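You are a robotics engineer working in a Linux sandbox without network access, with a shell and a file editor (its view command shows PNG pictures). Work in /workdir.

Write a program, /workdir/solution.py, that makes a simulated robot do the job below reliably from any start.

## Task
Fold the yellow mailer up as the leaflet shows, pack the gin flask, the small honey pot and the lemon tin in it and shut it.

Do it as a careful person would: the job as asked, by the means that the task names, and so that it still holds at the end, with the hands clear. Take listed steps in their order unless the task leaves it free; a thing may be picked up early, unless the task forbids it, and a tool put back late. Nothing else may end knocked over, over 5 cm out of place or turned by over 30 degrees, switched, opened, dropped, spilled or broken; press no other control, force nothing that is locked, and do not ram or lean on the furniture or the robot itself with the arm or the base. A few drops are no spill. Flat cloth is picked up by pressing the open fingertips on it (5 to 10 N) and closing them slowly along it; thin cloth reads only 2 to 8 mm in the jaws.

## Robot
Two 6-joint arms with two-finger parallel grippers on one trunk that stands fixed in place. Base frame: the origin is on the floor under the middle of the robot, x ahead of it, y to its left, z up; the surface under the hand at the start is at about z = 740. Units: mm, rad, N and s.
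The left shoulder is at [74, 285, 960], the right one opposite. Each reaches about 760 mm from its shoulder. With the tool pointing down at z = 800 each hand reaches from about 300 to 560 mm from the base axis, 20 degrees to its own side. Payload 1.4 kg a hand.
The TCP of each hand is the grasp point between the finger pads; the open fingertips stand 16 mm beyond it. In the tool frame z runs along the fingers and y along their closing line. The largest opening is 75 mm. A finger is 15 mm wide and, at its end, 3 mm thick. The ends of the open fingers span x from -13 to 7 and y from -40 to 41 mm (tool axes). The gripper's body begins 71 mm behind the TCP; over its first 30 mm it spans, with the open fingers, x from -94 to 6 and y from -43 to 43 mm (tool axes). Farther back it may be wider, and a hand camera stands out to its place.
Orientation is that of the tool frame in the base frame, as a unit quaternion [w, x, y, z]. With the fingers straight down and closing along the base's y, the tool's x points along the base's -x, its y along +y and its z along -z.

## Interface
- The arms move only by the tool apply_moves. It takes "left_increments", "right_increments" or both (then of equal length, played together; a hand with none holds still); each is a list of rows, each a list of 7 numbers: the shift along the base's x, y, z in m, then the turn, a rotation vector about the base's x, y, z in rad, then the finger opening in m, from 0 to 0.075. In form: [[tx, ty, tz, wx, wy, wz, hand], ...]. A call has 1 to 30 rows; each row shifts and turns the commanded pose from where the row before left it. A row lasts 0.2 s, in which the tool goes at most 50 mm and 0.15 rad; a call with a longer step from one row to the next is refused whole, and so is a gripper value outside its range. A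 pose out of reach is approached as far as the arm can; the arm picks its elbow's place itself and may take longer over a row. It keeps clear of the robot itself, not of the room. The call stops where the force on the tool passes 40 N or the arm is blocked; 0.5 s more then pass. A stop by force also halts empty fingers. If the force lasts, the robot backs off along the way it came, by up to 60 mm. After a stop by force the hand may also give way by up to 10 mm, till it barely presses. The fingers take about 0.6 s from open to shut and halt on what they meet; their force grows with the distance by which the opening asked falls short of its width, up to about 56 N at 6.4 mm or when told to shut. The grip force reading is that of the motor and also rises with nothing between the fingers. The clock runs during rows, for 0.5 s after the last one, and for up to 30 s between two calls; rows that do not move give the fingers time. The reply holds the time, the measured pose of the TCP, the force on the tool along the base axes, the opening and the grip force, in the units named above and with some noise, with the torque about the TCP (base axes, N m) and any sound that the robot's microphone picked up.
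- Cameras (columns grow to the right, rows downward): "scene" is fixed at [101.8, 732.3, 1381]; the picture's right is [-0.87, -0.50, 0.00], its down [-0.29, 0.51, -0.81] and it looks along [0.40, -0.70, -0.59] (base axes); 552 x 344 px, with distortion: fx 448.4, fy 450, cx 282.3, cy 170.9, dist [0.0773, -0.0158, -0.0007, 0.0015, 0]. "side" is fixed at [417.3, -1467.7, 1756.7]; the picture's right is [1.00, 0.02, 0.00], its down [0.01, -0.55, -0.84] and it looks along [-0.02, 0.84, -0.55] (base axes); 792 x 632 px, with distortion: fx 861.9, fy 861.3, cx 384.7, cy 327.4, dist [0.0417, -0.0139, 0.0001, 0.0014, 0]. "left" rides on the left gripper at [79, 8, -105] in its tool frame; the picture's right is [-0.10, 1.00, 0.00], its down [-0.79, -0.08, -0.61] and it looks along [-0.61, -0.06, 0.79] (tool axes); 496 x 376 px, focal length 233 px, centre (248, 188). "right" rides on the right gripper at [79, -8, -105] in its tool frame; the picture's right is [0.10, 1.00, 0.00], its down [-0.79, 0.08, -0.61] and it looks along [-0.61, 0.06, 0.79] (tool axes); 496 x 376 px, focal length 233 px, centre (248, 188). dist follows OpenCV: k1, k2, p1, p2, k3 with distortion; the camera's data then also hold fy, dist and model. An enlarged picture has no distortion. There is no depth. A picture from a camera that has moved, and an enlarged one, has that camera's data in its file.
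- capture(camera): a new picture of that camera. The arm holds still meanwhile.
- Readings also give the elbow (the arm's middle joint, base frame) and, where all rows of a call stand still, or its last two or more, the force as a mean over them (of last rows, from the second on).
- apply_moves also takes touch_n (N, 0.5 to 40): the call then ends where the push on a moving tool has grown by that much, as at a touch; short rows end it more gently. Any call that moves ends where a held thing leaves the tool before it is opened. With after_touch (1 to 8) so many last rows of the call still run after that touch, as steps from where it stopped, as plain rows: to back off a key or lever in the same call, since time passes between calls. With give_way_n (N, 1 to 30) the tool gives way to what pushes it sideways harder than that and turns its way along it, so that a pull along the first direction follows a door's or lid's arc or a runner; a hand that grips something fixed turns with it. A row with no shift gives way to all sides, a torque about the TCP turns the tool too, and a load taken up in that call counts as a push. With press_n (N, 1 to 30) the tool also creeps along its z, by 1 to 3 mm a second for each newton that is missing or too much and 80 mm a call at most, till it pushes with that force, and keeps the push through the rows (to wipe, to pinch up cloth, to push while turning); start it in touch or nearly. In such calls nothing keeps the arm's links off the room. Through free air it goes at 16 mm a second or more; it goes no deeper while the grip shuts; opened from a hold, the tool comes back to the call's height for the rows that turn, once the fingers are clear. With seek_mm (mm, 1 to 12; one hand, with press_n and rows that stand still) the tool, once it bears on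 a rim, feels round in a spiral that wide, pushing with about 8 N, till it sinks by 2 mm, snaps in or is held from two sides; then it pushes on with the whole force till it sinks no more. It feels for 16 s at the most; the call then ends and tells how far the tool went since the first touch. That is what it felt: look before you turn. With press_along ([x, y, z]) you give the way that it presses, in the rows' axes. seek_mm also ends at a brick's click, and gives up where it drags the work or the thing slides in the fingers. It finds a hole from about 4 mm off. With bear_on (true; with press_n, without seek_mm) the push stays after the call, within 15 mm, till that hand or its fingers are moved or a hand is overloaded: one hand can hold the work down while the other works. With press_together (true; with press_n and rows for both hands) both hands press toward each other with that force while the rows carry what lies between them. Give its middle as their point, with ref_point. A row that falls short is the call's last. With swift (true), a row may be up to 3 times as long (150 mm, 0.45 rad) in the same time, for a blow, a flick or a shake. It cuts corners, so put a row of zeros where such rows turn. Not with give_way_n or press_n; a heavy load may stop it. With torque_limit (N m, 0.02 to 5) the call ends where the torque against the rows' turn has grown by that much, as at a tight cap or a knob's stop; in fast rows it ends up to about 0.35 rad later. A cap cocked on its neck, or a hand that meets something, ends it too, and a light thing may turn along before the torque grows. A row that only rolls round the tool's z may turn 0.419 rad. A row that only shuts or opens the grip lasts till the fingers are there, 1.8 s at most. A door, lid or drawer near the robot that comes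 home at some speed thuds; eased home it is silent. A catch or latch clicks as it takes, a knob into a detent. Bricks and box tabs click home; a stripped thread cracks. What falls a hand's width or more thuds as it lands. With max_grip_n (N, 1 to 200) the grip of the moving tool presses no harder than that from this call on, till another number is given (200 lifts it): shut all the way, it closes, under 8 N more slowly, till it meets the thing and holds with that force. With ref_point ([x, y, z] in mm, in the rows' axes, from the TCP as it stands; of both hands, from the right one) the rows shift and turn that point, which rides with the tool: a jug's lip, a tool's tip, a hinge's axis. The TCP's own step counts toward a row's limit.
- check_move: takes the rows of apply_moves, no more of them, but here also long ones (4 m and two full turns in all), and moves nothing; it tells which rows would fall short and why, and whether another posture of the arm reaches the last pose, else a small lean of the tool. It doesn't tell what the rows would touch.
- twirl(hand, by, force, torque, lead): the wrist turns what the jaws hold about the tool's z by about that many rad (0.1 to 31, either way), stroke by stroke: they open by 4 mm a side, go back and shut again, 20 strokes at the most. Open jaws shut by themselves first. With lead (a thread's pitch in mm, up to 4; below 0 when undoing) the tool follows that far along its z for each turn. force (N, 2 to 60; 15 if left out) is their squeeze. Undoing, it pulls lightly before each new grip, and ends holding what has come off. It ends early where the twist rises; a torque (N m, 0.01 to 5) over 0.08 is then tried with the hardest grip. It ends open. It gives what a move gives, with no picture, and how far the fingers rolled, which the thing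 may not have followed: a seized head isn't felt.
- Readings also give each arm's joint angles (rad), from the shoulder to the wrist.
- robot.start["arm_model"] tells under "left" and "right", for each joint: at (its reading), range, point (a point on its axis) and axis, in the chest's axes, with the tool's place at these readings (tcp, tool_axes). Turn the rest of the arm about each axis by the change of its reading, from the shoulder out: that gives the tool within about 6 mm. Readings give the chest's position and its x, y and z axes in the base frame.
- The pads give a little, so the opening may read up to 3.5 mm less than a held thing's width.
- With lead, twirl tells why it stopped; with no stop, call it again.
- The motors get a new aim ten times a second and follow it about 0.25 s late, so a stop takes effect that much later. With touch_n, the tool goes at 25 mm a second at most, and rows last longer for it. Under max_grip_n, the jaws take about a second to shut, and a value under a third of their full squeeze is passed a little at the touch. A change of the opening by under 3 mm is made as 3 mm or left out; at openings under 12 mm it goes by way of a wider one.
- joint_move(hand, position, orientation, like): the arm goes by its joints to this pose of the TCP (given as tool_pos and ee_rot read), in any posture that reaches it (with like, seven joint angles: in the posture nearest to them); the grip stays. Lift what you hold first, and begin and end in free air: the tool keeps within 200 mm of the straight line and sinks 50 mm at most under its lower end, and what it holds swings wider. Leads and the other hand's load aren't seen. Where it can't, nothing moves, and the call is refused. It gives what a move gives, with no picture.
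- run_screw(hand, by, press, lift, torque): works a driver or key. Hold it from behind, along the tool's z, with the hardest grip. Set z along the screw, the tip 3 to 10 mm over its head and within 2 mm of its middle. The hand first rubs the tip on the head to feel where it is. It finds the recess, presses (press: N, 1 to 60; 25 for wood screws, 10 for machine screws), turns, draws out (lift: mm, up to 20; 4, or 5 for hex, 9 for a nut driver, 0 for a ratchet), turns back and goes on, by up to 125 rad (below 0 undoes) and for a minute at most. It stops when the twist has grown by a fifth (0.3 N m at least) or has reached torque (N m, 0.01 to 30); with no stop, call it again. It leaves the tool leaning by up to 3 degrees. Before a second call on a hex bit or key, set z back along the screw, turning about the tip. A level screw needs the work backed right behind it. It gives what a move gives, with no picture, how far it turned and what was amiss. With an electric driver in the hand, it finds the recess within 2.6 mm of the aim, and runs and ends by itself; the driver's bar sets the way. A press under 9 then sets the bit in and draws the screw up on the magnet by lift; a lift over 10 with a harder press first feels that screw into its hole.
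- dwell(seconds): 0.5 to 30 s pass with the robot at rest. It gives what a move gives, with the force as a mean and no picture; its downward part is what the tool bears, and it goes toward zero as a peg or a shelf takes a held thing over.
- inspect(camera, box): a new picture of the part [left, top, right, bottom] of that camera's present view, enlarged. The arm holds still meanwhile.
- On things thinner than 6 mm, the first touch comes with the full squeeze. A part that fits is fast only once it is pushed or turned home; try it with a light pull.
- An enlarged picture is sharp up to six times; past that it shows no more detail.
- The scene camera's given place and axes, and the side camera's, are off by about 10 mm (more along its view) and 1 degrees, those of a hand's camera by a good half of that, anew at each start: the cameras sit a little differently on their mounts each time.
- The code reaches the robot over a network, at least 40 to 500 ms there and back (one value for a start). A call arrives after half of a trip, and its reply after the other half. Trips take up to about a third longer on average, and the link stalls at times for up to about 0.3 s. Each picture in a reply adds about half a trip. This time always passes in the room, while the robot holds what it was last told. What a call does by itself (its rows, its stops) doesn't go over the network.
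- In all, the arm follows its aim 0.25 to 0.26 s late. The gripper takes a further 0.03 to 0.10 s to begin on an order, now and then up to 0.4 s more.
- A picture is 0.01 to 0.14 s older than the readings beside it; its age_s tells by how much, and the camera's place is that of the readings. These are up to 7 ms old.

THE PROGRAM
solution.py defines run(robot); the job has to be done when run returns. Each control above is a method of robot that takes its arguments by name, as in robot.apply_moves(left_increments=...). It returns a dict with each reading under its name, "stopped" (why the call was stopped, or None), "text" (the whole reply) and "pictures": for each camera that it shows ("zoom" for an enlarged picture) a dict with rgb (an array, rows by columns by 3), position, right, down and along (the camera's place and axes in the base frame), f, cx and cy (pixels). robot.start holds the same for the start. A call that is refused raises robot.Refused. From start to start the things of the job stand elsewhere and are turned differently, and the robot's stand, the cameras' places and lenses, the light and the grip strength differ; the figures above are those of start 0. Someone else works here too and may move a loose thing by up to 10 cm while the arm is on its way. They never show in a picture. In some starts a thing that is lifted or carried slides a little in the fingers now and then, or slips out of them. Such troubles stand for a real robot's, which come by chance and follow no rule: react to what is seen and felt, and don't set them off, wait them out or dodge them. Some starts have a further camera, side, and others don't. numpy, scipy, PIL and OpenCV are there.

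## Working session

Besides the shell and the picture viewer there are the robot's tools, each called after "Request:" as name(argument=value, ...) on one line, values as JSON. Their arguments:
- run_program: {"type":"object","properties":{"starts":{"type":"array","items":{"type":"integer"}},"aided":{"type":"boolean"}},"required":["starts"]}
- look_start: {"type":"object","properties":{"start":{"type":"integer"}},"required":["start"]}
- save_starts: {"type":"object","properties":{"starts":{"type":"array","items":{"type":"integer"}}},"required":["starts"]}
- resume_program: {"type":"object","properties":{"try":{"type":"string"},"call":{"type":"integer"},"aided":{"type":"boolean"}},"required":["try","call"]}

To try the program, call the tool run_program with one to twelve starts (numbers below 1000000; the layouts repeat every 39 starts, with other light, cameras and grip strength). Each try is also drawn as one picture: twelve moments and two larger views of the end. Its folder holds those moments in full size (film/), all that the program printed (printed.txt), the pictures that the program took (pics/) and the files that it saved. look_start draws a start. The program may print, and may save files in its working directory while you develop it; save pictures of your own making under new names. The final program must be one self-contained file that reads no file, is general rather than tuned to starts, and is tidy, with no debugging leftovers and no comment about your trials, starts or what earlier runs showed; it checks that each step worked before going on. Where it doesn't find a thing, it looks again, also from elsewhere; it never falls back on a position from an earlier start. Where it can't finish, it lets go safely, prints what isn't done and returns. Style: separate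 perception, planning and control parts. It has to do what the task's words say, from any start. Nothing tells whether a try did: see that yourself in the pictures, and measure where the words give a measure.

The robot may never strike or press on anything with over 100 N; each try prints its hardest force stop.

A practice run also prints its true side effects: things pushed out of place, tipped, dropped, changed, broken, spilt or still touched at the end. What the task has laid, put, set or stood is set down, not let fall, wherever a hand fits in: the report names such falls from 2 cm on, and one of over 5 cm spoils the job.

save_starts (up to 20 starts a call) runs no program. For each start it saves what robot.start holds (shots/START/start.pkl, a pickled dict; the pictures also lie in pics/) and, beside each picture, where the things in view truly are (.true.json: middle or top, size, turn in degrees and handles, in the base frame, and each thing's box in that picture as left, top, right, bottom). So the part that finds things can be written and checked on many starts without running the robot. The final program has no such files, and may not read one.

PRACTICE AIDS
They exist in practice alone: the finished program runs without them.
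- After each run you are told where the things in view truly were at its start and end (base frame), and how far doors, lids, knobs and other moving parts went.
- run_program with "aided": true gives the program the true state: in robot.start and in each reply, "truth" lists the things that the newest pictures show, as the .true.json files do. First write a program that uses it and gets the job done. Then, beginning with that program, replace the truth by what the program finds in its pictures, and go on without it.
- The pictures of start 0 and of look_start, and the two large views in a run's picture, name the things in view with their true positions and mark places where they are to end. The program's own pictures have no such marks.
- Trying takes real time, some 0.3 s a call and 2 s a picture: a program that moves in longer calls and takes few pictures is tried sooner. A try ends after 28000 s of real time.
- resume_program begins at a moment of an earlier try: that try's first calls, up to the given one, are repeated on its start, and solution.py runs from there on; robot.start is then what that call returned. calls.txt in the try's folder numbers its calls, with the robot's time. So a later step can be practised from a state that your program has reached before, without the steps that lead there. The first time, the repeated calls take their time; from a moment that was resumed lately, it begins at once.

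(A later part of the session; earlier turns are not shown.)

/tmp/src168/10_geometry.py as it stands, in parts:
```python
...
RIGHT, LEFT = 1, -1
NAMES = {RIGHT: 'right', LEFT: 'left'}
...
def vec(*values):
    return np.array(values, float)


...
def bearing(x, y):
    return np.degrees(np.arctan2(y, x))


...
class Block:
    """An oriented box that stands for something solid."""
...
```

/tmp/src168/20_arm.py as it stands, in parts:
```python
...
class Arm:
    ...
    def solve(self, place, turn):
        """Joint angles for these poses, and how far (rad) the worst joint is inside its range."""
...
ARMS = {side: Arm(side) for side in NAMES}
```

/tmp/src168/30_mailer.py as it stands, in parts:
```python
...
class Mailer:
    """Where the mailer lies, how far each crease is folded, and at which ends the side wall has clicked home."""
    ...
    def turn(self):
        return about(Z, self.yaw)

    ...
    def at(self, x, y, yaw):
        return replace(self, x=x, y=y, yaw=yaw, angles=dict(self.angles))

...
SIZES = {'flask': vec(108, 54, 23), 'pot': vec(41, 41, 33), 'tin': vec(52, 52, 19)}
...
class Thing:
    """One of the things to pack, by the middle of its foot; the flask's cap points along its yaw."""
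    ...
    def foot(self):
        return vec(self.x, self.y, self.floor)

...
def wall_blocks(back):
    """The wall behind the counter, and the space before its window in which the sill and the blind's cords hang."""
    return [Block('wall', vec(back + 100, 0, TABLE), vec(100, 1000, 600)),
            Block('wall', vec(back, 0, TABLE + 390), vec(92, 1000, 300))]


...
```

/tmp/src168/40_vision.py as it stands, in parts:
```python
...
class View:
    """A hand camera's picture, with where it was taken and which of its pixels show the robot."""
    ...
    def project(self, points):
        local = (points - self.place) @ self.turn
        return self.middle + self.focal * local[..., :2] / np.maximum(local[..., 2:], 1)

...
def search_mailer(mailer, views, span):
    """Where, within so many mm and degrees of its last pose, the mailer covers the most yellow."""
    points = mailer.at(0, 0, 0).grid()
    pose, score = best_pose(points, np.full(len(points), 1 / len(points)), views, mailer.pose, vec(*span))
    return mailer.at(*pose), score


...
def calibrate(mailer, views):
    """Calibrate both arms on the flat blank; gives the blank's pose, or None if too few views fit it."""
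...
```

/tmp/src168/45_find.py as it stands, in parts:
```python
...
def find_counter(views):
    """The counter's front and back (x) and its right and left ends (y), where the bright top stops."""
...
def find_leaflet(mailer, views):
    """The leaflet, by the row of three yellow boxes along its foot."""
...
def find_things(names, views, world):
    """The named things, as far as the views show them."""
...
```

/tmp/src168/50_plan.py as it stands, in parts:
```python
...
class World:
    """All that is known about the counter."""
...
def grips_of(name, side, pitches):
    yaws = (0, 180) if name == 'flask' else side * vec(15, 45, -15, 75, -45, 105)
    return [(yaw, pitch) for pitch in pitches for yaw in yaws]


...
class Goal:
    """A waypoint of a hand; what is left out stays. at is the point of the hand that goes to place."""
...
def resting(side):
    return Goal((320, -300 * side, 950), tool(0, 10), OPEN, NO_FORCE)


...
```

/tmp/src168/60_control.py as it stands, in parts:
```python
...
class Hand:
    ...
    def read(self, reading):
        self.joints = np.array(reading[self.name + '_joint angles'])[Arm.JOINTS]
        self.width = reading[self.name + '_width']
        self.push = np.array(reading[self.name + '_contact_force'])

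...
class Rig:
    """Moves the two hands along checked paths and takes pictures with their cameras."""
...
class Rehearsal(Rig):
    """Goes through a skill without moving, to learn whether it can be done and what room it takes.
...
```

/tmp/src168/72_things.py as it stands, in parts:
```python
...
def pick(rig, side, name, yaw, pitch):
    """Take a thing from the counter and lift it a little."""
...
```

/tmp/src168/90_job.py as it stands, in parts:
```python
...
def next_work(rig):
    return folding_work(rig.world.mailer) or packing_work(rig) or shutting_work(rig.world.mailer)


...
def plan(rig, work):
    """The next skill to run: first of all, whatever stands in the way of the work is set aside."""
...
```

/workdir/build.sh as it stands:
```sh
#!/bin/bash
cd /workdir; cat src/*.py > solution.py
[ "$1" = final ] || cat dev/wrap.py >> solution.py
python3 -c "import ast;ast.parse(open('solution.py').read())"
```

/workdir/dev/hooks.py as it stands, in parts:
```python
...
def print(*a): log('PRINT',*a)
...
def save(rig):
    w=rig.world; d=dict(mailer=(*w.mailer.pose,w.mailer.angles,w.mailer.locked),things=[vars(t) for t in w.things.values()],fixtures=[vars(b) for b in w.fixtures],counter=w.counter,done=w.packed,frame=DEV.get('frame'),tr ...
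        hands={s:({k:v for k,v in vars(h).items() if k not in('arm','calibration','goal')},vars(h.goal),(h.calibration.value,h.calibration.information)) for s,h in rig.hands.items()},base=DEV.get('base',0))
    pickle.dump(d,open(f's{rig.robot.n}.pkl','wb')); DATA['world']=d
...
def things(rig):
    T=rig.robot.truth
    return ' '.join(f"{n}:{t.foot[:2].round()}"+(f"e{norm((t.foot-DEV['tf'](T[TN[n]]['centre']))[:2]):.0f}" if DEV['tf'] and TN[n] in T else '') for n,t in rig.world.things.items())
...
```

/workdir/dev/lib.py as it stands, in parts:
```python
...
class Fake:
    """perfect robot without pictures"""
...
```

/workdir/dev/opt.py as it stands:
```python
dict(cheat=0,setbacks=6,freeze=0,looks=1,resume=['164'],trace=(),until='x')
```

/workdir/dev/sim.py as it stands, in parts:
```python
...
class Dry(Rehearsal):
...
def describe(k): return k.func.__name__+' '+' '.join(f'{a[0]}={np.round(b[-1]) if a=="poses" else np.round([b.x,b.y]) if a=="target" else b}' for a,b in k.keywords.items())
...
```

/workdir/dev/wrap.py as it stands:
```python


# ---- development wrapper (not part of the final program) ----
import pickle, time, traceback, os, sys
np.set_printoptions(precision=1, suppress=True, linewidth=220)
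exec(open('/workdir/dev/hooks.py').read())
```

View /workdir/v/f256.png

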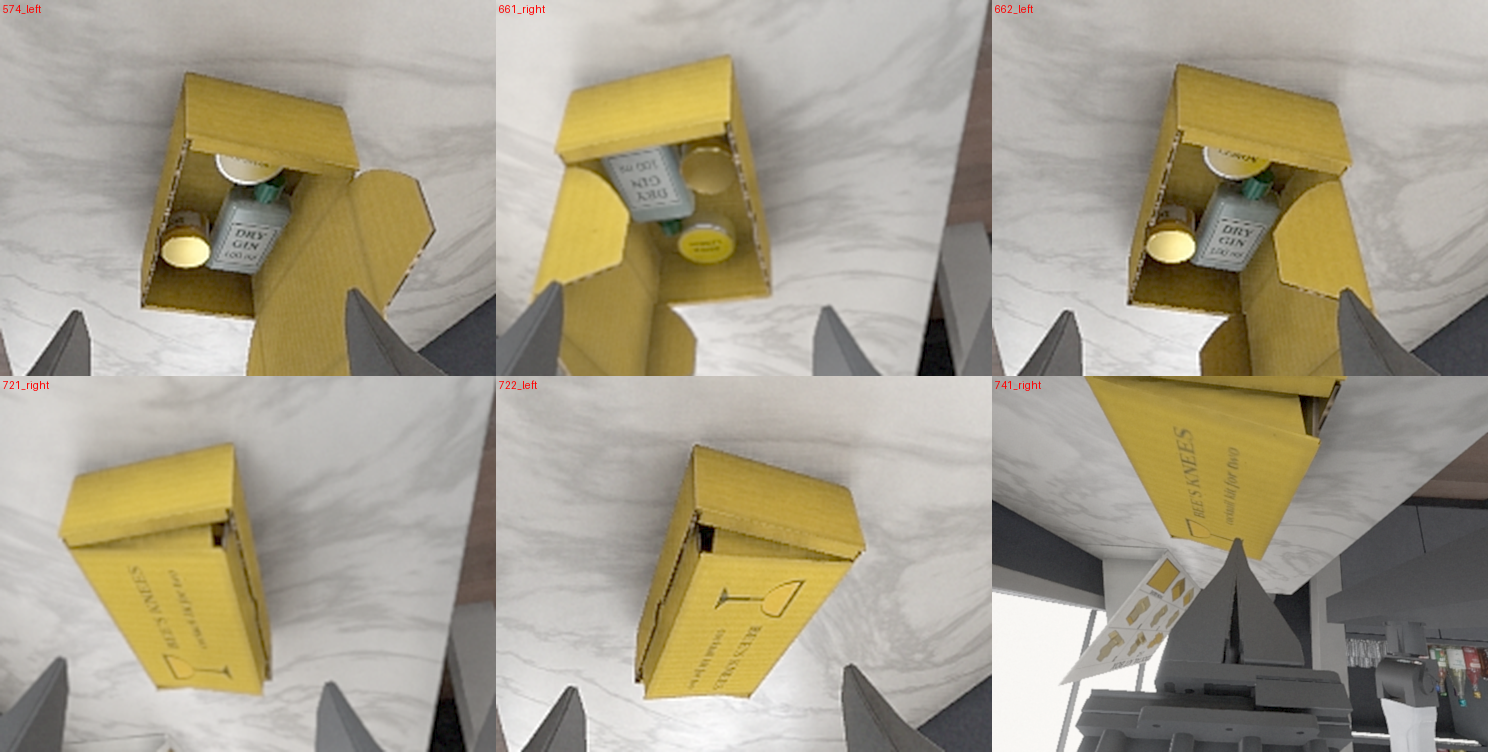

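```bash
cd /workdir; sed -n 1,45p src/30_mailer.py | cut -c1-140; sed -n '/^def round_tuck/,/^def on_lid/p' src/50_plan.py; sed -n '/^def tool/,/^def /p;/^def leaning/,/^def /p;/^def facing/,/^def /p' src/*.py | grep -v '^$'; echo; grep -h "held thing\|slipped" runs/1[2-6]*/printed.txt runs/1[2-6]*/log.txt 2>/dev/null | grep Setback | cut -c1-70 | sort | uniq -c; grep -l "does not go home" runs/1[3-6]*/log.txt; ls -d runs/1[2-6]*_start* | wc -l; sed -n '/^def parking_places/,/^def /p' src/50_plan.py
```

```text
# ======================================================================================
# Models: the mailer and the things that go in it
# ======================================================================================

CARD = 3.0
SPRUNG = 46  # where a wall that was folded square comes to rest by itself
LEANING = 82  # where it comes to rest with an ear in a side wall that has only caught
SHUT = 87  # from this angle on, the lid is home
ENDS = {RIGHT: 'R', LEFT: 'L'}
ROLLED = {'outer': 50, 'top': 45, 'inner': 60}  # a side wall that was rolled over the ears and has sprung open
CAUGHT = {'outer': 90, 'top': 74, 'inner': 105}  # one whose tabs have entered their slots without clicking
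LOCKED = {'outer': 90, 'top': 81, 'inner': 99, 'front ear': 90, 'back ear': 90}


def mailer_panels():
    """Each panel of the flat blank: parent, point and axis of its crease, and outline.

    The mailer's frame lies in the middle of its base, x toward the right wall, y toward the lid.
    """
    def whole(half):
        return half + [(-x, y) for x, y in half[::-1]]

    ear = [(90, 57.4), (136, 57.4), (139, 60.8), (139, 93), (114.5, 108), (90, 109.3)]
    wing = [(82, 114), (92, 117), (102.5, 125.3), (129.6, 158.3), (129.6, 192.7), (82, 209.6)]
    tuck = [(76.6, 216.7), (76.6, 249), (75, 256.5), (70.7, 263), (64.2, 267.3), (56.6, 268.8)]
    panels = {
        'base': (None, (0, 0), (1, 0), whole([(93.3, -54), (93.3, 54)])),
        'front': ('base', (0, -54), (-1, 0), whole([(90, -54), (90, -111.2), (10.5, -111.2), (7.4, -103.8), (1, -100.7)])),
        'back': ('base', (0, 54), (1, 0), whole([(90, 54), (90, 112)])),
        'lid': ('back', (0, 112), (1, 0), whole([(82, 112), (82, 216.7)])),
        'tuck': ('lid', (0, 216.7), (1, 0), whole(tuck))}
    for side, end in ENDS.items():
        for name, parent, crease, outline in (
                ('front ear', 'front', 90, [(x, -y) for x, y in ear]),
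                ('back ear', 'back', 90, ear),
                ('outer', 'base', 93.3, [(93.3, -55.2), (151.3, -55.2), (151.3, 55.2), (93.3, 55.2)]),
                ('top', 'outer' + end, 151.3, [(151.3, -51.2), (158.2, -51), (158.2, 51), (151.3, 51.2)]),
                ('inner', 'top' + end, 158.2, [(158.2, -51), (213, -48.3), (213, 48.3), (158.2, 51)]),
                ('wing', 'lid', 82, wing)):
            panels[name + end] = (parent, (side * crease, 0), (0, -side), [(side * x, y) for x, y in outline])
    return {name: (parent, vec(*point, 0), vec(*axis, 0), np.array([(x, y, 0.) for x, y in outline]))
            for name, (parent, point, axis, outline) in panels.items()}


def round_tuck(fold, lid, behind, slant, tilt, **rest):
    """One fingertip on the outer face of the folding tuck flap, and the other so far behind the lid."""
    beyond, ahead = round_flap(fold, 39)
    width = (ahead + behind) / cos(tilt)
    return behind_lid(lid, 216.7 + beyond - width * sin(tilt), behind, slant, tilt, width, **rest)


def hold_tuck(lid, slant, tilt, **rest):
    """The tuck flap folded well past square, between a fingertip and the lid."""
    return behind_lid(lid, 200 - 36.4 * sin(tilt), CARD / 2, slant, tilt, 36.4, **rest)


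def on_lid(lid, gap=CARD / 2, weight=0., x=30):
def tool(yaw=0, pitch=0, roll=0):
    """Fingers down and camera toward the robot; then rolled left, pitched forward and yawed."""
    return about(Z, yaw) @ about(Y, -pitch) @ about(X, roll) @ np.diag([-1., 1, -1])
def between(keys, counts):
def facing(yaw=0, pitch=0, roll=0):
    """As tool, for a hand that faces the lid."""
    return tool(yaw + 90, pitch, roll)
def leaning(pitch, roll):
def leaning(pitch, roll):
    return about(Y, roll) @ facing(0, pitch)
def on_panel(name, angles, point, along, camera, **rest):

      1 PRINT Setback while trying to pack the flask: stopped in row 2 (left h
      1 PRINT Setback while trying to pack the flask: stopped in row 5 (left h
      1 PRINT Setback while trying to pack the flask: stopped in row 6 (left h
      1 PRINT Setback while trying to pack the tin: stopped in row 6 (right ha
      1 Setback while trying to pack the flask: stopped in row 13 (left hand):
      1 Setback while trying to pack the pot: stopped in row 8 (right hand): t
runs/160_start211/log.txt
195
def parking_places(world, thing, swept, busy):
    """Free places for a thing, clear of the swept spheres and best well away from the busy point."""
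    spots = np.array([(x, y, TABLE) for x in range(230, 600, 25) for y in range(-550, 551, 25)], float)
    spots = spots[world.on_counter(spots, 30 + thing.size[0] / 2)]
    radius = norm(thing.size[:2]) / 2
    spots = spots[clearance(spots[:, None] + 15 * Z, radius, world.solids(but=thing.name)) > 35]
    cost = norm(spots - thing.foot) + np.abs(spots[:, 0] - 380) + 4 * np.maximum(370 - norm(spots[:, :2] - busy), 0)
    for spot in spots[np.argsort(cost)]:
        if (norm(swept[:, :2] - spot[:2]) - swept[:, 3]).min(initial=1e3) > radius + 20:
            yield spot


# ======================================================================================
# Planning: hand poses on the mailer, in its frame and for its right end
# ======================================================================================

@dataclass
class Goal:
    """A waypoint of a hand; what is left out stays. at is the point of the hand that goes to place."""
    place: np.ndarray = None
    turn: np.ndarray = None
    width: float = None
    force: np.ndarray = None
    at: np.ndarray = None

    def __post_init__(self):
        for name in ('place', 'force', 'at'):
            if getattr(self, name) is not None:
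                setattr(self, name, np.asarray(getattr(self, name), float))

    def after(self, last):
        """This waypoint in full, for the point between the fingertips."""
        turn = last.turn if self.turn is None else self.turn
        place = last.place if self.place is None else self.place - (0 if self.at is None else turn @ self.at)
        return Goal(place, turn, last.width if self.width is None else self.width,
                    last.force if self.force is None else self.force)

    def moved(self, shift, **changes):
        return replace(self, place=self.place + shift, **changes)

    def back(self, distance, **changes):
        """The same waypoint, drawn back along the fingers."""
        return self.moved(-distance * self.turn[:, 2], **changes)

    def swung(self, point, axis, degrees, **changes):
        turn = about(axis, degrees)
        return replace(self, place=point + turn @ (self.place - point), turn=turn @ self.turn, **changes)


NO_FORCE = np.zeros(3)


def resting(side):
```

```bash
cd /workdir && grep -v " look " runs/160_start211/log.txt | tail -12 | cut -c1-200; echo "dict(cheat=0,setbacks=2,freeze=0,looks=1,resume=['170'],trace=('tuck_in','lower_lid','press_lid','feel_lid','stow'),until='x')" > dev/opt.py && ./build.sh
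```

```text
  . 660 lower_li r -6,-30,69 lag 2,1,-2 w36.2 l -301,-77,208 lag 1,-0,0 w74.8 box -3,2,-2 lid=72
  . 660 lower_li r -6,-30,69 lag 2,1,-2 w36.2 
  . 661 tuck_in r -4,-40,69 lag 0,-3,0 w56.2  lid=76 tuck=101
  . 662 tuck_in r -4,-42,70 lag 0,-6,-7 w60.2 
  . 663 tuck_in r -4,-42,68 lag -0,-6,-11 w60.2  lid=78 tuck=99 wL=88
PRINT Setback while trying to shut the lid: the lid does not go home.
   at ['shut_lid:2618', 'tuck_in:2606', 'feel_lid:2599', 'require:1690'] front=90 back=90 lid=77 tuck=100 feR=90 beR=90 oR=90 tR=81 iR=98 wR=92 feL=90 beL=90 oL=90 tL=83 iL=98 wL=93
 674 v127 STOCK q0.99 [409.   4. -90.] err[ 1.7 -1.4 -0.2]  | lid=77 tuck=100 wR=92 wL=93 flask[23. 21. 12.]y179 pot[ 37. -28.  18.] tin[-54.  -3.  10.]
674 DO press_lid s=1 0.0s
 683 v130 STOCK q0.99 [410.   4. -90.] err[ 1.2 -1.8 -0.2]  | lid=91 tuck=88 wR=92 wL=89 flask[23. 21. 12.]y179 pot[ 37. -29.  18.] tin[-50.  -6.  10.]
PRINT The mailer is folded, packed and shut.
END calls 683 cpu 31 clock None
```

Request:
run_program(starts=[253,256,260], aided=true)

```text
start 253: the program ran to its end; ended at 1108 s after 429 calls; force stops 0; side effects: none; picture: runs/170_start253/film.png
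truly, at the start (base frame, mm): yellow mailer middle [440.0, 28.0, 741.0], turned 144.0 degrees; gin flask middle [418.0, 396.0, 751.0], turned -13.0 degrees; yellow mailer inside top [438.0, 24.0, 743.0], turned 144.0 degrees; small honey pot middle [588.0, -256.0, 756.0], turned 159.0 degrees; lemon tin middle [471.0, -347.0, 749.0], turned 143.0 degrees; yellow mailer right wall top middle [314.0, 118.0, 741.0], turned to 0.0 degrees (shut 90.0, open 0.0); yellow mailer right outer wall middle [341.0, 99.0, 741.0], turned to -0.0 degrees (shut 90.0, open 0.0); yellow mailer right inner wall middle [288.0, 136.0, 741.0], turned to 0.0 degrees (shut 90.0, open 0.0); yellow mailer right front ear middle [395.0, 160.0, 741.0], turned to -0.0 degrees (shut 90.0, open 0.0); yellow mailer right back ear middle [300.0, 28.0, 741.0], turned to 0.0 degrees (shut 90.0, open 0.0); yellow mailer front wall middle [488.0, 95.0, 741.0], turned to 0.0 degrees (shut 90.0, open 0.0); yellow mailer back wall middle [391.0, -40.0, 741.0], turned to -0.0 degrees (shut 90.0, open 0.0); yellow mailer right lid wing middle [260.0, -46.0, 741.0], turned to 0.0 degrees (shut 90.0, open 0.0); yellow mailer lid middle [344.0, -106.0, 741.0], turned to -0.0 degrees (shut 90.0, open 0.0); absinthe glass middle [365.0, -725.0, 786.0], turned -90.0 degrees; yellow mailer left outer wall middle [539.0, -44.0, 741.0], turned to -0.0 degrees (shut 90.0, open 0.0)
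truly, at the end (base frame, mm): yellow mailer middle [415.0, -11.0, 741.0], turned -46.0 degrees; gin flask middle [466.0, 354.0, 751.0], turned -7.0 degrees; yellow mailer inside top [418.0, -8.0, 743.0], turned -46.0 degrees; small honey pot middle [383.0, -410.0, 756.0], turned 69.0 degrees; lemon tin middle [471.0, -347.0, 749.0], turned 143.0 degrees; yellow mailer left lid wing middle [384.0, 102.0, 853.0], turned to -1.2 degrees (shut 90.0, open 0.0); yellow mailer tuck flap middle [456.0, 28.0, 930.0], turned to -0.0 degrees (shut 90.0, open 0.0); yellow mailer left wall top middle [353.0, 54.0, 800.0], turned to 80.0 degrees (shut 90.0, open 0.0); yellow mailer lid middle [455.0, 27.0, 852.0], turned to 0.1 degrees (shut 90.0, open 0.0); yellow mailer left outer wall middle [350.0, 57.0, 771.0], turned to 89.6 degrees (shut 90.0, open 0.0); yellow mailer left inner wall middle [355.0, 52.0, 772.0], turned to 99.2 degrees (shut 90.0, open 0.0); yellow mailer right wall top middle [477.0, -76.0, 800.0], turned to 80.9 degrees (shut 90.0, open 0.0); yellow mailer right front ear middle [455.0, -97.0, 769.0], turned to 89.5 degrees (shut 90.0, open 0.0); yellow mailer left front ear middle [330.0, 33.0, 769.0], turned to 89.8 degrees (shut 90.0, open 0.0); yellow mailer right lid wing middle [526.0, -48.0, 853.0], turned to 0.3 degrees (shut 90.0, open 0.0); yellow mailer front wall middle [375.0, -48.0, 770.0], turned to 89.2 degrees (shut 90.0, open 0.0)
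truly, parts that move: yellow mailer right wall top turns from 90 (shut) to 0 (open) degrees: 0 at the start, 0 to 99 on the way, 80.9 at the end; yellow mailer right outer wall turns from 90 (shut) to 0 (open) degrees: -0 at the start, -0 to 90.5 on the way, 89.6 at the end; yellow mailer right inner wall turns from 90 (shut) to 0 (open) degrees: 0 at the start, 0 to 113.6 on the way, 99 at the end; yellow mailer right front ear turns from 90 (shut) to 0 (open) degrees: -0 at the start, -0 to 172 on the way, 89.5 at the end; yellow mailer right back ear turns from 90 (shut) to 0 (open) degrees: 0 at the start, 0 to 172 on the way, 89.5 at the end; yellow mailer front wall turns from 90 (shut) to 0 (open) degrees: 0 at the start, 0 to 92.5 on the way, 89.2 at the end; yellow mailer back wall turns from 90 (shut) to 0 (open) degrees: -0 at the start, -0.4 to 89.2 on the way, 89.2 at the end; yellow mailer right lid wing turns from 90 (shut) to 0 (open) degrees: 0 at the start, 0 to 0.5 on the way, 0.3 at the end

start 256: the program ran to its end; ended at 1644 s after 668 calls; force stops 0; side effects: none; picture: runs/170_start256/film.png
truly, at the start (base frame, mm): yellow mailer middle [405.0, 83.0, 741.0], turned -64.0 degrees; gin flask middle [432.0, 406.0, 751.0], turned 91.0 degrees; yellow mailer inside top [409.0, 85.0, 743.0], turned -64.0 degrees; small honey pot middle [593.0, -43.0, 756.0], turned -107.0 degrees; lemon tin middle [363.0, -242.0, 749.0], turned 29.0 degrees; yellow mailer right front ear middle [382.0, -55.0, 741.0], turned to -0.0 degrees (shut 90.0, open 0.0); yellow mailer front wall middle [331.0, 46.0, 741.0], turned to 0.0 degrees (shut 90.0, open 0.0); yellow mailer left front ear middle [282.0, 149.0, 741.0], turned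 to -0.0 degrees (shut 90.0, open 0.0); yellow mailer right outer wall middle [459.0, -27.0, 741.0], turned to -0.0 degrees (shut 90.0, open 0.0); yellow mailer left outer wall middle [351.0, 193.0, 741.0], turned to -0.0 degrees (shut 90.0, open 0.0); yellow mailer left wall top middle [337.0, 222.0, 741.0], turned to 0.0 degrees (shut 90.0, open 0.0); yellow mailer right wall top middle [473.0, -56.0, 741.0], turned to 0.0 degrees (shut 90.0, open 0.0); yellow mailer left inner wall middle [323.0, 250.0, 741.0], turned to 0.0 degrees (shut 90.0, open 0.0); yellow mailer right inner wall middle [487.0, -85.0, 741.0], turned to 0.0 degrees (shut 90.0, open 0.0); yellow mailer left back ear middle [429.0, 221.0, 741.0], turned to 0.0 degrees (shut 90.0, open 0.0); yellow mailer right back ear middle [528.0, 17.0, 741.0], turned to 0.0 degrees (shut 90.0, open 0.0)
truly, at the end (base frame, mm): yellow mailer middle [409.0, -1.0, 741.0], turned -95.0 degrees; gin flask middle [431.0, -17.0, 754.0], turned -6.0 degrees; yellow mailer inside top [413.0, -1.0, 743.0], turned -95.0 degrees; small honey pot middle [381.0, -37.0, 759.0], turned -120.0 degrees; lemon tin middle [405.0, 54.0, 752.0], turned -13.0 degrees; yellow mailer right wall top middle [402.0, -91.0, 800.0], turned to 81.7 degrees (shut 90.0, open 0.0); yellow mailer left wall top middle [417.0, 89.0, 800.0], turned to 81.8 degrees (shut 90.0, open 0.0); yellow mailer left front ear middle [386.0, 91.0, 769.0], turned to 89.5 degrees (shut 90.0, open 0.0); yellow mailer right front ear middle [371.0, -88.0, 769.0], turned to 89.5 degrees (shut 90.0, open 0.0); yellow mailer right lid wing middle [403.0, -82.0, 776.0], turned to 92.3 degrees (shut 90.0, open 0.0); yellow mailer right outer wall middle [401.0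, -94.0, 771.0], turned to 89.6 degrees (shut 90.0, open 0.0); yellow mailer left lid wing middle [417.0, 80.0, 776.0], turned to 91.0 degrees (shut 90.0, open 0.0); yellow mailer left outer wall middle [417.0, 92.0, 771.0], turned to 89.6 degrees (shut 90.0, open 0.0); yellow mailer right inner wall middle [402.0, -87.0, 772.0], turned to 97.6 degrees (shut 90.0, open 0.0); yellow mailer left inner wall middle [416.0, 85.0, 772.0], turned to 97.4 degrees (shut 90.0, open 0.0); yellow mailer right back ear middle [431.0, -93.0, 769.0], turned to 89.5 degrees (shut 90.0, open 0.0)
truly, parts that move: yellow mailer right front ear turns from 90 (shut) to 0 (open) degrees: -0 at the start, -0 to 172 on the way, 89.5 at the end; yellow mailer front wall turns from 90 (shut) to 0 (open) degrees: 0 at the start, -0.2 to 92.5 on the way, 89.3 at the end; yellow mailer left front ear turns from 90 (shut) to 0 (open) degrees: -0 at the start, -0 to 172 on the way, 89.5 at the end; yellow mailer right outer wall turns from 90 (shut) to 0 (open) degrees: -0 at the start, -0 to 90.5 on the way, 89.6 at the end; yellow mailer left outer wall turns from 90 (shut) to 0 (open) degrees: -0 at the start, -0 to 90.5 on the way, 89.6 at the end; yellow mailer left wall top turns from 90 (shut) to 0 (open) degrees: 0 at the start, 0 to 99 on the way, 81.8 at the end; yellow mailer right wall top turns from 90 (shut) to 0 (open) degrees: 0 at the start, 0 to 99.5 on the way, 81.7 at the end; yellow mailer left inner wall turns from 90 (shut) to 0 (open) degrees: 0 at the start, 0 to 107.5 on the way, 97.4 at the end

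start 260: the program ran to its end; ended at 1504 s after 686 calls; force stops 0; side effects: none; picture: runs/170_start260/film.png
truly, at the start (base frame, mm): yellow mailer middle [440.0, -12.0, 741.0], turned -90.0 degrees; gin flask middle [458.0, 438.0, 751.0], turned 159.0 degrees; yellow mailer inside top [444.0, -12.0, 743.0], turned -90.0 degrees; small honey pot middle [481.0, -294.0, 756.0], turned 135.0 degrees; lemon tin middle [652.0, -184.0, 749.0], turned -98.0 degrees; yellow mailer left front ear middle [357.0, 101.0, 741.0], turned to -0.0 degrees (shut 90.0, open 0.0); yellow mailer left inner wall middle [439.0, 175.0, 741.0], turned to 0.0 degrees (shut 90.0, open 0.0); yellow mailer left wall top middle [439.0, 143.0, 741.0], turned to 0.0 degrees (shut 90.0, open 0.0); yellow mailer left outer wall middle [439.0, 110.0, 741.0], turned to -0.0 degrees (shut 90.0, open 0.0); yellow mailer right front ear middle [359.0, -126.0, 741.0], turned to -0.0 degrees (shut 90.0, open 0.0); yellow mailer front wall middle [357.0, -13.0, 741.0], turned to -0.0 degrees (shut 90.0, open 0.0); yellow mailer left back ear middle [521.0, 102.0, 741.0], turned to 0.0 degrees (shut 90.0, open 0.0); yellow mailer right outer wall middle [441.0, -135.0, 741.0], turned to -0.0 degrees (shut 90.0, open 0.0); yellow mailer right wall top middle [441.0, -167.0, 741.0], turned to 0.0 degrees (shut 90.0, open 0.0); yellow mailer right inner wall middle [441.0, -199.0, 741.0], turned to 0.0 degrees (shut 90.0, open 0.0); yellow mailer back wall middle [523.0, -12.0, 741.0], turned to -0.0 degrees (shut 90.0, open 0.0)
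truly, at the end (base frame, mm): yellow mailer middle [407.0, 10.0, 741.0], turned -89.0 degrees; gin flask middle [429.0, -5.0, 754.0], turned 0.0 degrees; yellow mailer inside top [411.0, 10.0, 743.0], turned -89.0 degrees; small honey pot middle [380.0, -27.0, 759.0], turned 121.0 degrees; lemon tin middle [394.0, 57.0, 752.0], turned -112.0 degrees; yellow mailer left wall top middle [406.0, 101.0, 800.0], turned to 82.0 degrees (shut 90.0, open 0.0); yellow mailer right wall top middle [408.0, -80.0, 800.0], turned to 83.0 degrees (shut 90.0, open 0.0); yellow mailer left front ear middle [375.0, 100.0, 769.0], turned to 89.5 degrees (shut 90.0, open 0.0); yellow mailer left lid wing middle [407.0, 91.0, 776.0], turned to 92.4 degrees (shut 90.0, open 0.0); yellow mailer right front ear middle [377.0, -80.0, 769.0], turned to 89.5 degrees (shut 90.0, open 0.0); yellow mailer left outer wall middle [406.0, 104.0, 771.0], turned to 89.6 degrees (shut 90.0, open 0.0); yellow mailer left inner wall middle [406.0, 97.0, 772.0], turned to 97.3 degrees (shut 90.0, open 0.0); yellow mailer right lid wing middle [408.0, -71.0, 776.0], turned to 92.0 degrees (shut 90.0, open 0.0); yellow mailer right outer wall middle [408.0, -83.0, 771.0], turned to 89.6 degrees (shut 90.0, open 0.0); yellow mailer right inner wall middle [408.0, -76.0, 772.0], turned to 96.2 degrees (shut 90.0, open 0.0); yellow mailer left back ear middle [436.0, 101.0, 769.0], turned to 89.5 degrees (shut 90.0, open 0.0)
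truly, parts that move: yellow mailer left front ear turns from 90 (shut) to 0 (open) degrees: -0 at the start, -0 to 172 on the way, 89.5 at the end; yellow mailer left inner wall turns from 90 (shut) to 0 (open) degrees: 0 at the start, -0.1 to 107.7 on the way, 97.3 at the end; yellow mailer left wall top turns from 90 (shut) to 0 (open) degrees: 0 at the start, -0.1 to 99.1 on the way, 82 at the end; yellow mailer left outer wall turns from 90 (shut) to 0 (open) degrees: -0 at the start, -0 to 90.5 on the way, 89.6 at the end; yellow mailer right front ear turns from 90 (shut) to 0 (open) degrees: -0 at the start, -0 to 172 on the way, 89.5 at the end; yellow mailer front wall turns from 90 (shut) to 0 (open) degrees: -0 at the start, -0.2 to 92.6 on the way, 89.3 at the end; yellow mailer left back ear turns from 90 (shut) to 0 (open) degrees: 0 at the start, 0 to 172 on the way, 89.5 at the end; yellow mailer right outer wall turns from 90 (shut) to 0 (open) degrees: -0 at the start, -0.1 to 90.5 on the way, 89.6 at the end
```

```bash
cd /workdir; grep "SURVEY\|DO park\|PRINT\|   at" runs/170_start253/log.txt | cut -c1-190; echo; grep "tuck_in\|lower_li\|PRINT" runs/170_start256/log.txt | cut -c1-130; grep STOCK runs/170_start256/log.txt | tail -1| cut -c1-200; echo; grep "SURVEY\|DO park\|DO pack\|PRINT\|   at" runs/170_start260/log.txt | cut -c1-190; echo; grep -h "tuck_in" runs/1[56]*/log.txt | awk 'NR%3==1' | grep -o "lid=.*" | sort | uniq -c | sort -rn | head -20; ls runs/169_start260/pics/*.png | tail -40 | xargs -n1 basename | tr '\n' ' '
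```

```text
42 SURVEY [422.9  39.2 145.8] [ 227.  772. -495.  660.] [array([548.7, 233.7])] flask:[395. 406.]e4 pot:[ 575. -239.]e4 tin:[ 463. -331.]e4
63 DO park s=1 n=pot g=[105.   0.] t=[ 380. -400.] y=15.0 1.2s
PRINT Setback while trying to pack the flask: the fingers missed the flask.
   at ['pack_flask:2424', 'pick:2018', 'require:1692'] front=89 back=89 feR=90 beR=90 oR=90 tR=81 iR=99 feL=90 beL=90 oL=90 tL=80 iL=99
PRINT Setback while trying to pack the flask: the flask is not where it was.
   at ['pack_flask:2424', 'pick:2007', 'spot:1702', 'require:1692'] front=89 back=89 feR=90 beR=90 oR=90 tR=81 iR=99 feL=90 beL=90 oL=90 tL=80 iL=99

  . 653 lower_li r -6,18,136 lag 2,4,1 w36.4 box -0,0,-1 back=91 lid=12 tuck=118 tR=82 iR=98 wR=92 wL=92
  . 654 lower_li r -5,13,133 lag 1,-2,-4 w36.4  lid=16 tuck=120
  . 655 lower_li r -5,-2,124 lag 1,-1,-5 w36.5  lid=27
  . 656 lower_li r -5,-15,110 lag 1,0,-4 w36.5  lid=39
  . 657 lower_li r -6,-24,97 lag 2,2,-5 w36.7  lid=50
  . 658 lower_li r -5,-31,78 lag 1,4,1 w36.7  lid=65 tuck=118
659 STOP in row 4 (right hand): the held thing left the tool; the commanded  [] lower_lid:2603<shut_lid:2638
  . 660 lower_li r -7,-33,67 lag 3,4,-1 w36.5 l -287,-93,208 lag 1,-0,0 w74.7 box -1,2,-1 lid=72
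  . 660 lower_li r -7,-33,67 lag 3,4,-1 w36.5 
  . 661 tuck_in r -1,-43,66 lag -3,-1,4 w56.3  lid=79 tuck=99
  . 662 tuck_in r -1,-45,59 lag -3,-3,4 w60.3  lid=87 tuck=93
  . 663 tuck_in r 0,-45,54 lag -4,-3,3 w60.3  lid=91 tuck=88
PRINT The mailer is folded, packed and shut.
 668 v127 STOCK q0.99 [406.   9. -93.] err[ 2.6 -0.2  0. ]  | lid=91 tuck=88 wR=92 wL=91 flask[14. 23. 12.]y179 pot[ 38. -25.  18.] tin[-54.  -9.  10.]

45 SURVEY [442.4  -9.3 -89.3] [ 344.  889. -549.  600.] [array([650.9, 177.7])] flask:[461. 437.]e5 pot:[ 485. -289.]e2 tin:[ 656. -179.]e1
45 DO park s=1 n=tin g=[15. 40.] t=[ 405. -375.] y=15.0 0.3s
373 DO pack_flask s=-1 g=[180   0] 0.1s
448 DO pack_round s=1 n=pot g=[15. 21.] 0.1s
474 DO pack_round s=1 n=tin g=[15. 26.] 0.1s
PRINT The mailer is folded, packed and shut.

     12 lid=91 tuck=88
      3 lid=84 tuck=95
      2 lid=86 tuck=93
      2 lid=84 tuck=96
      1 lid=92 tuck=88
      1 lid=91 tuck=89
      1 lid=91 tuck=88 wR=91 
      1 lid=87 tuck=93
      1 lid=86 tuck=94
      1 lid=80 tuck=98
      1 lid=79 tuck=99
      1 lid=78 tuck=99
      1 lid=78 tuck=100
      1 lid=77 tuck=100 feR=90 beR=90 oR=90 tR=81 iR=98 wR=92 feL=90 beL=90 oL=90 tL=83 iL=98 wL=93
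      1 lid=77 tuck=100
      1 lid=76 tuck=101
      1 lid=75 tuck=101
568_left.png 570_left.png 572_right.png 575_right.png 582_right.png 583_left.png 585_left.png 587_left.png 589_right.png 591_right.png 599_right.png 600_left.png 602_left.png 604_left.png 606_right.png 608_right.png 615_right.png 616_left.png 618_left.png 621_left.png 623_right.png 625_right.png 632_right.png 633_left.png 635_left.png 637_left.png 639_right.png 641_right.png 649_right.png 650_left.png 652_left.png 654_left.png 656_right.png 658_right.png 665_right.png 666_left.png 668_left.png 670_left.png 672_right.png 675_right.png 
```

```bash
cd /workdir && sed -n 1,39p src/70_survey.py; cut -c1-220 dev/lib.py | head -20; sed -n '/^class View/,/def project/p' src/40_vision.py | head -32; ls runs/169_start260/pics/*.png | head -24 | xargs -n1 basename | tr '\n' ' '; cut -c1-400 runs/169_start260/pics/672_right.json | head -3
```

```text
# ======================================================================================
# Skills: looking round
# ======================================================================================

def rest(rig, side):
    rig.travel(side, resting(side))


def sweep_counter(rig, yaw=0):
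    """Views that together cover the whole counter."""
    views = []
    for side in (LEFT, RIGHT):
        for place, pitch in (((290, 250, 930), -14), ((340, 270, 1000), 26)):
            with contextlib.suppress(Infeasible):
                rig.travel(side, Goal(vec(*place) * [1, -side, 1], tool(side * yaw, pitch), OPEN))
                views.append(rig.view(side))
    return views


def circle_blank(rig, side):
    """Views of the flat blank from postures as unlike each other as can be."""
    arm, views = ARMS[side], []
    places, turns = viewpoints(arm, rig.world.mailer.centre, attitudes(side, 0, 15), (230, 300))
    q, room = arm.solve(places, turns)
    clear = (places + turns @ arm.camera[0])[:, 0] > TRUNK.half[0] - 40
    q = q[(room > 0.12) & clear & (rig.router(side, OPEN).gaps(q) > 30)]
    stops = [rig.hands[side].q]
    for _ in range(7 * bool(len(q))):
        stops.append(q[norm(q[:, None] - stops).min(1).argmax()])
    del stops[0]
    while stops:
        stop = stops.pop(int(norm(stops - rig.hands[side].q).argmin()))
        with contextlib.suppress(Infeasible):
            rig.travel(side, Goal(*arm.pose(stop), (OPEN, 40)[len(views) % 2]))
            views.append(rig.view(side))
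    rest(rig, side)
    return views

import glob,pickle,json,time,sys
exec(''.join(open(f).read() for f in sorted(glob.glob('/workdir/src/*.py'))))
np.set_printoptions(precision=1,suppress=True,linewidth=220)
def start(k): return pickle.load(open(f'/workdir/shots/{k%39}/start.pkl','rb'))
def truths(k):
    T={}
    for f in glob.glob(f'/workdir/shots/{k%39}/pics/*.true.json'): T.update({t['name']:t for t in json.load(open(f))['things']})
    return T
class Fake:
    """perfect robot without pictures"""
    class Refused(Exception): pass
    def __init__(s,k): s.start=start(k); s.r=dict(s.start); s.rows=0
    def apply_moves(s,**kw):
        for side,h in NAMES.items():
            if h+'_increments' in kw:
                A=ARMS[side]; p,R=A.pose(np.array(s.r[h+'_joint angles'])[A.JOINTS]); p=p-16*R[:,2]
                for r in kw[h+'_increments']: p=p+1000*np.array(r[:3]); R=rotation_of(np.array(r[3:6]))@R; s.rows+=1
                s.r[h+'_joint angles']=np.insert(A.solve(p+16*R[:,2],R)[0],2,0); s.r[h+'_width']=r[6]*1000
        return s.r
    def capture(s,camera): return s.start
class View:
    """A hand camera's picture, with where it was taken and which of its pixels show the robot."""

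    def __init__(self, picture, calibration, slack, width, obstacles):
        self.calibration, self.width = calibration, width
        self.focal, self.middle = picture['f'], vec(picture['cx'], picture['cy']) - 0.5
        place, mount = calibration.arm.camera
        turn = axes(picture['along'], np.asarray(picture['right'])) @ mount.T
        self.q = calibration.arm.solve(picture['position'] - turn @ place, turn)[0] - calibration.PLAY * slack
        self.nudge = np.zeros(6)
        self.aim()
        self.rgb = cv2.GaussianBlur(picture['rgb'].astype('f4'), (0, 0), 0.7)
        red, green, blue = self.rgb.transpose(2, 0, 1)
        self.light = (red + green) / 2
        self.tint = np.minimum(red, 1.15 * green) - blue
        self.yellow = self.tint / (np.maximum(red, green) + 12)
        self.obstacles = obstacles
        self.mask()

    def aim(self):
        """Work out the camera's true pose, and how it moves with each calibration value."""
        calibration = self.calibration
        shapes = calibration.shapes(self.q)
        self.tip, self.hand, points, directions = calibration.arm.chain(self.q + shapes @ calibration.value[:-6])
        place, turn = calibration.seat()
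        self.place = self.tip + self.hand @ place + self.nudge[:3]
        self.turn = rotation_of(self.nudge[3:]) @ self.hand @ turn
        joints = np.hstack([np.cross(directions, self.place - points), directions]).T
        self.twists = np.hstack([joints @ shapes, np.kron(np.eye(2), self.hand)])

    def mask(self):
        """Mark the pixels in which the robot's own hand and the obstacles (spheres) hide the scene."""
000_left.png 000_right.png 000_scene.png 000_side.png 002_left.png 005_left.png 007_right.png 010_right.png 013_left.png 016_left.png 019_left.png 021_left.png 025_left.png 028_left.png 032_left.png 039_right.png 043_right.png 046_right.png 048_right.png 053_right.png 057_right.png 061_right.png 068_left.png 072_right.png {"position": [245.6, -263.1, 1069.7], "right": [-0.0692, 0.9962, 0.053], "down": [0.9331, 0.0458, 0.3568], "along": [0.353, 0.0741, -0.9327], "f": 233.0, "cx": 248.0, "cy": 188.0, "age_s": 0.024}
```

```bash
cd /workdir && cat > /tmp/t4.py <<'E'
import sys; sys.argv=['x']
exec(open('/workdir/dev/sim.py').read().split("if __name__")[0])
from PIL import Image
def pic(d,n):
    p=json.load(open(f'{d}/pics/{n}.json')); p={k:np.array(v) if isinstance(v,list) else v for k,v in p.items()}; p['rgb']=np.asarray(Image.open(f'{d}/pics/{n}.png').convert('RGB')); return p
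def load(d,k):
    r=Rig(Fake(k)); ns=[f.split('/')[-1][:-4] for f in sorted(glob.glob(d+'/pics/*.png')) if 'left' in f or 'right' in f]
    def V(n,w=75): s=RIGHT if 'right' in n else LEFT; return View(pic(d,n),r.hands[s].calibration,np.zeros(6),w,np.array([[0,0,0,1.]]))
    wide=[V(n) for n in ns[:6]]; circ=[V(n,(75,40)[i%7%2]) for i,n in enumerate(ns[6:20])]
    w=r.world; w.mailer,_=search_mailer(Mailer(400,0,0),wide,(220,260,180)); w.mailer=calibrate(w.mailer,wide+circ)
    w.counter=find_counter(wide); lf=find_leaflet(w.mailer,wide); w.fixtures=wall_blocks(w.counter[1])+[lf]*bool(lf); w.things=find_things(SIZES,wide,w)
    print(w.mailer.pose,vec(*w.counter),lf and ((lf.centre-lf.turn@lf.half)[:2],bearing(*lf.turn[:2,1])),{n:t.foot[:2] for n,t in w.things.items()})
    return r,V,ns
if __name__=='__main__':
    r,V,ns=load('/workdir/runs/169_start260',26); w=r.world
    w.mailer=w.mailer.at(396,1,-119); d=pickle.load(open('/workdir/runs/162_start221/s487.pkl','rb')); w.mailer=Mailer(*d['mailer']).at(396,1,-119); w.packed=dict(d['done'])
    for n in (('602_left','604_left','606_right','608_right'),('668_left','670_left','672_right','675_right')):
        print(find_things(['tin'],[V(k) for k in n],w))
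    w.things=find_things(['tin'],[V(k) for k in n],w); r=Dry(r)
    for s in NAMES: r.hands[s].goal=resting(s); r.hands[s].q=ARMS[s].solve(resting(s).place,resting(s).turn)[0]
    res=collections.Counter()
    for g in grips_of('tin',RIGHT,(25,40,50)):
        h=Rehearsal(r,None,SIZES)
        try: pick(h,RIGHT,'tin',*g); res['ok %s'%str(g)]+=1
        except Infeasible as e: res[(g[1],str(e)[-28:],traceback.extract_tb(e.__traceback__)[1].lineno)]+=1
    print(res); print(next_work(r).name)
E
time OMP_NUM_THREADS=2 python3 /tmp/t4.py; grep -n "def pick" <(cat src/*.py)
```

```text
[440.5  -9.2 -89.3] [ 341.  886. -549.  600.] (array([648.6, 178.2]), np.float64(88.29489708925384)) {'flask': array([459.1, 437.1]), 'pot': array([ 483.5, -288.9]), 'tin': array([ 654. , -179.5])}
{'tin': Thing(name='tin', x=np.float64(656.3672312169408), y=np.float64(-180.84202930345973), yaw=np.float64(-166.1611649082921), floor=740.0)}
{'tin': Thing(name='tin', x=np.float64(658.2147586813551), y=np.float64(-179.60511788169), yaw=np.float64(-164.36150034000337), floor=740.0)}
Counter({(25, 'the right hand cannot reach', 2006): 5, (40, 'the right hand cannot reach', 2006): 3, (50, 'the right hand cannot reach', 2006): 2, (25, 'the right hand cannot reach', 2013): 1, 'ok (np.float64(15.0), 40)': 1, 'ok (np.float64(45.0), 40)': 1, 'ok (np.float64(-15.0), 40)': 1, 'ok (np.float64(15.0), 50)': 1, 'ok (np.float64(45.0), 50)': 1, 'ok (np.float64(-15.0), 50)': 1, 'ok (np.float64(-45.0), 50)': 1})
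fetch the tin
2002:def pick(rig, side, name, yaw, pitch):
real	0m6.356s
user	0m7.505s
sys	0m0.293s
```

```bash
cd /workdir && for r in 169 170; do ls runs/${r}_start260/pics/*.png | sed -n 20,40p | xargs -n1 basename | sed 's/.png//' | tr '\n' ' '; echo; done; grep -n "" runs/169_start260/calls.txt | sed -n '470,478p;492,512p' | cut -c1-60 | tr '\n' ';'; grep "DO \|STOP" runs/170_start260/log.txt | head -5 | cut -c1-120; cat > /tmp/t5.py <<'E'
exec(open('/tmp/t4.py').read().split("if __name__")[0])
for f in ('170_start260/s45','170_start260/s474'):
  for dx in (0,4,8,12):
    d=pickle.load(open(f'/workdir/runs/{f}.pkl','rb')); r=Rig(Fake(26))
    r.world=World(Mailer(*d['mailer']),{'tin':Thing('tin',656+dx,-179)},[Block(**b) for b in d['fixtures']],d['counter'],d['done'])
    for s,(a,g,c) in d['hands'].items(): h=r.hands[s]; vars(h).update(a); h.goal=Goal(**g); h.calibration.value,h.calibration.information=c
    res=collections.Counter()
    for g in grips_of('tin',RIGHT,(40,50,58)):
        if abs(g[0])>50: continue
        h=Rehearsal(r,None,SIZES)
        try: pick(h,RIGHT,'tin',*g); res['ok %d'%g[1]]+=1
        except Infeasible as e: res[(g[1],str(e)[-28:],traceback.extract_tb(e.__traceback__)[1].lineno)]+=1
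    print(f,dx,dict(res))
E
OMP_NUM_THREADS=1 python3 /tmp/t5.py
```

```text
053_right 057_right 061_right 068_left 072_right 087_right 088_left 090_right 094_left 107_right 108_left 111_left 114_right 127_right 128_left 131_right 134_left 145_right 146_left 149_right 154_right 
053_right 057_right 061_right 067_right 086_right 087_left 090_left 093_right 108_right 109_left 111_right 115_left 128_right 129_left 131_left 135_right 150_right 151_left 153_left 156_right 169_right 
470:470 1074.3 s capture;471:471 1096.1 s apply_moves;472:472 1096.9 s apply_moves;473:473 1098.3 s apply_moves;474:474 1099.7 s apply_moves;475:475 1103.2 s apply_moves;476:476 1106.6 s apply_moves;477:477 1106.7 s capture;478:478 1106.8 s capture;492:492 1158.9 s apply_moves;493:493 1159.0 s capture;494:494 1159.1 s capture;495:495 1164.4 s apply_moves;496:496 1164.4 s capture;497:497 1168.3 s apply_moves;498:498 1168.4 s capture;499:499 1173.2 s apply_moves;500:500 1173.3 s capture;501:501 1177.2 s apply_moves;502:502 1177.3 s capture;503:503 1198.2 s apply_moves;504:504 1199.0 s apply_moves;505:505 1200.4 s apply_moves;506:506 1201.8 s apply_moves;507:507 1205.2 s apply_moves;508:508 1208.7 s apply_moves;509:509 1208.8 s capture;510:510 1208.9 s capture;511:511 1214.0 s apply_moves;512:512 1214.1 s capture;45 DO park s=1 n=tin g=[15. 40.] t=[ 405. -375.] y=15.0 0.3s
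65 DO crease_ear s=1 e=1 f=1 w=-1 p=0 0.1s
83 DO crease_ear s=-1 e=-1 f=1 w=-1 p=0 0.1s
100 DO crease_ear s=1 e=1 f=1 w=1 p=15 0.1s
119 DO crease_ear s=1 e=1 f=1 w=1 p=15 0.1sTraceback (most recent call last):
  File "/tmp/t5.py", line 1, in <module>
    exec(open('/tmp/t4.py').read().split("if __name__")[0])
    ~~~~^^^^^^^^^^^^^^^^^^^^^^^^^^^^^^^^^^^^^^^^^^^^^^^^^^^
  File "<string>", line 2
    exec(open('/workdir/dev/sim.py').read().split("
                                                  ^
SyntaxError: unterminated string literal (detected at line 2)
```

```bash
cd /workdir && sed -i '1s/.*/exec(open("\/tmp\/t4.py").read().split("\\nif __name__")[0])/' /tmp/t5.py && OMP_NUM_THREADS=1 python3 /tmp/t5.py
```

```text
170_start260/s45 0 {'ok 40': 3, (40, 'the right hand cannot reach', 2006): 1, 'ok 50': 4, (58, ' counter with its right hand', 2013): 4}
170_start260/s45 4 {'ok 40': 3, (40, 'the right hand cannot reach', 2006): 1, 'ok 50': 4, (58, ' counter with its right hand', 2013): 4}
170_start260/s45 8 {'ok 40': 3, (40, 'the right hand cannot reach', 2006): 1, 'ok 50': 4, (58, ' counter with its right hand', 2013): 4}
170_start260/s45 12 {'ok 40': 3, (40, 'the right hand cannot reach', 2006): 1, 'ok 50': 3, (50, 'the right hand cannot reach', 2006): 1, (58, ' counter with its right hand', 2013): 4}
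170_start260/s474 0 {'ok 40': 3, (40, 'the right hand cannot reach', 2006): 1, 'ok 50': 4, (58, ' counter with its right hand', 2013): 3, (58, 'the right hand has no room', 2012): 1}
170_start260/s474 4 {'ok 40': 3, (40, 'the right hand cannot reach', 2006): 1, 'ok 50': 4, (58, ' counter with its right hand', 2013): 4}
170_start260/s474 8 {'ok 40': 3, (40, 'the right hand cannot reach', 2006): 1, 'ok 50': 4, (58, ' counter with its right hand', 2013): 4}
170_start260/s474 12 {'ok 40': 3, (40, 'the right hand cannot reach', 2006): 1, 'ok 50': 3, (50, 'the right hand cannot reach', 2006): 1, (58, ' counter with its right hand', 2013): 4}
```

```bash
cd /workdir && cat > /tmp/t6.py <<'E'
exec(open("/tmp/t4.py").read().split("\nif __name__")[0])
d='/workdir/runs/169_start260'; D=pickle.load(open('/workdir/runs/170_start260/data.pkl','rb'))['views']
r=Rig(Fake(26)); ns=[f.split('/')[-1][:-4] for f in sorted(glob.glob(d+'/pics/*.png')) if 'left' in f or 'right' in f]
ns[:2]=[f"000_{NAMES[D[i]['side']]}" for i in (0,1)]
def V(n,i): s=RIGHT if 'right' in n else LEFT; assert s==D[i]['side']; return View(pic(d,n),r.hands[s].calibration,D[i]['slack'],D[i]['width'],D[i]['other'])
vs=[V(n,i) for i,n in enumerate(ns[:20])]; wide=vs[:6]
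w=r.world; w.mailer,_=search_mailer(Mailer(400,0,0),wide,(220,260,180)); w.mailer=calibrate(w.mailer,vs)
w.counter=find_counter(wide); lf=find_leaflet(w.mailer,wide); w.fixtures=wall_blocks(w.counter[1])+[lf]*bool(lf); w.things=find_things(SIZES,wide,w)
print(w.mailer.pose,vec(*w.counter),lf and ((lf.centre-lf.turn@lf.half)[:2],bearing(*lf.turn[:2,1])),{n:t.foot[:2] for n,t in w.things.items()})
out=Image.new('RGB',(496*3,376*2))
from PIL import ImageDraw
for i,v in enumerate(wide):
    im=Image.fromarray(v.rgb.clip(0,255).astype('u1')); dr=ImageDraw.Draw(im)
    for t in w.things.values(): p=v.project(t.foot+10*Z); dr.ellipse([*(p-4),*(p+4)],outline='red')
    out.paste(im,(i%3*496,i//3*376))
out.resize((1116,564)).save('/workdir/v/w260.png')
x=pickle.load(open('/workdir/runs/170_start260/s45.pkl','rb'))
for s,(a,g,c) in x['hands'].items(): h=r.hands[s]; vars(h).update(a); h.goal=Goal(**g)
k=plan(r,next_work(r)); print(describe(k))
E
OMP_NUM_THREADS=2 python3 /tmp/t6.py; sed -n '44,52p' runs/169_start260/calls.txt | tr '\n' ';'; sed -n '44,50p' runs/170_start260/calls.txt | tr '\n' ';'
```

```text
[440.6 -12.7 -89.6] [ 344.  889. -552.  597.] (array([649.6, 173.9]), np.float64(87.86266666785876)) {'flask': array([461.5, 434.3]), 'pot': array([ 480.6, -292.2]), 'tin': array([ 652.3, -183.4])}
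park s=1 n=tin g=(np.float64(15.0), 40) t=[ 405. -375.] y=15.0
44 122.5 s capture;45 129.2 s apply_moves;46 131.9 s apply_moves;47 141.7 s apply_moves;48 143.9 s apply_moves;49 144.0 s capture;50 146.1 s apply_moves;51 151.5 s apply_moves;52 151.6 s capture;44 125.1 s capture;45 131.0 s apply_moves;46 141.4 s apply_moves;47 142.4 s apply_moves;48 142.5 s capture;49 144.0 s apply_moves;50 145.0 s apply_moves;
```

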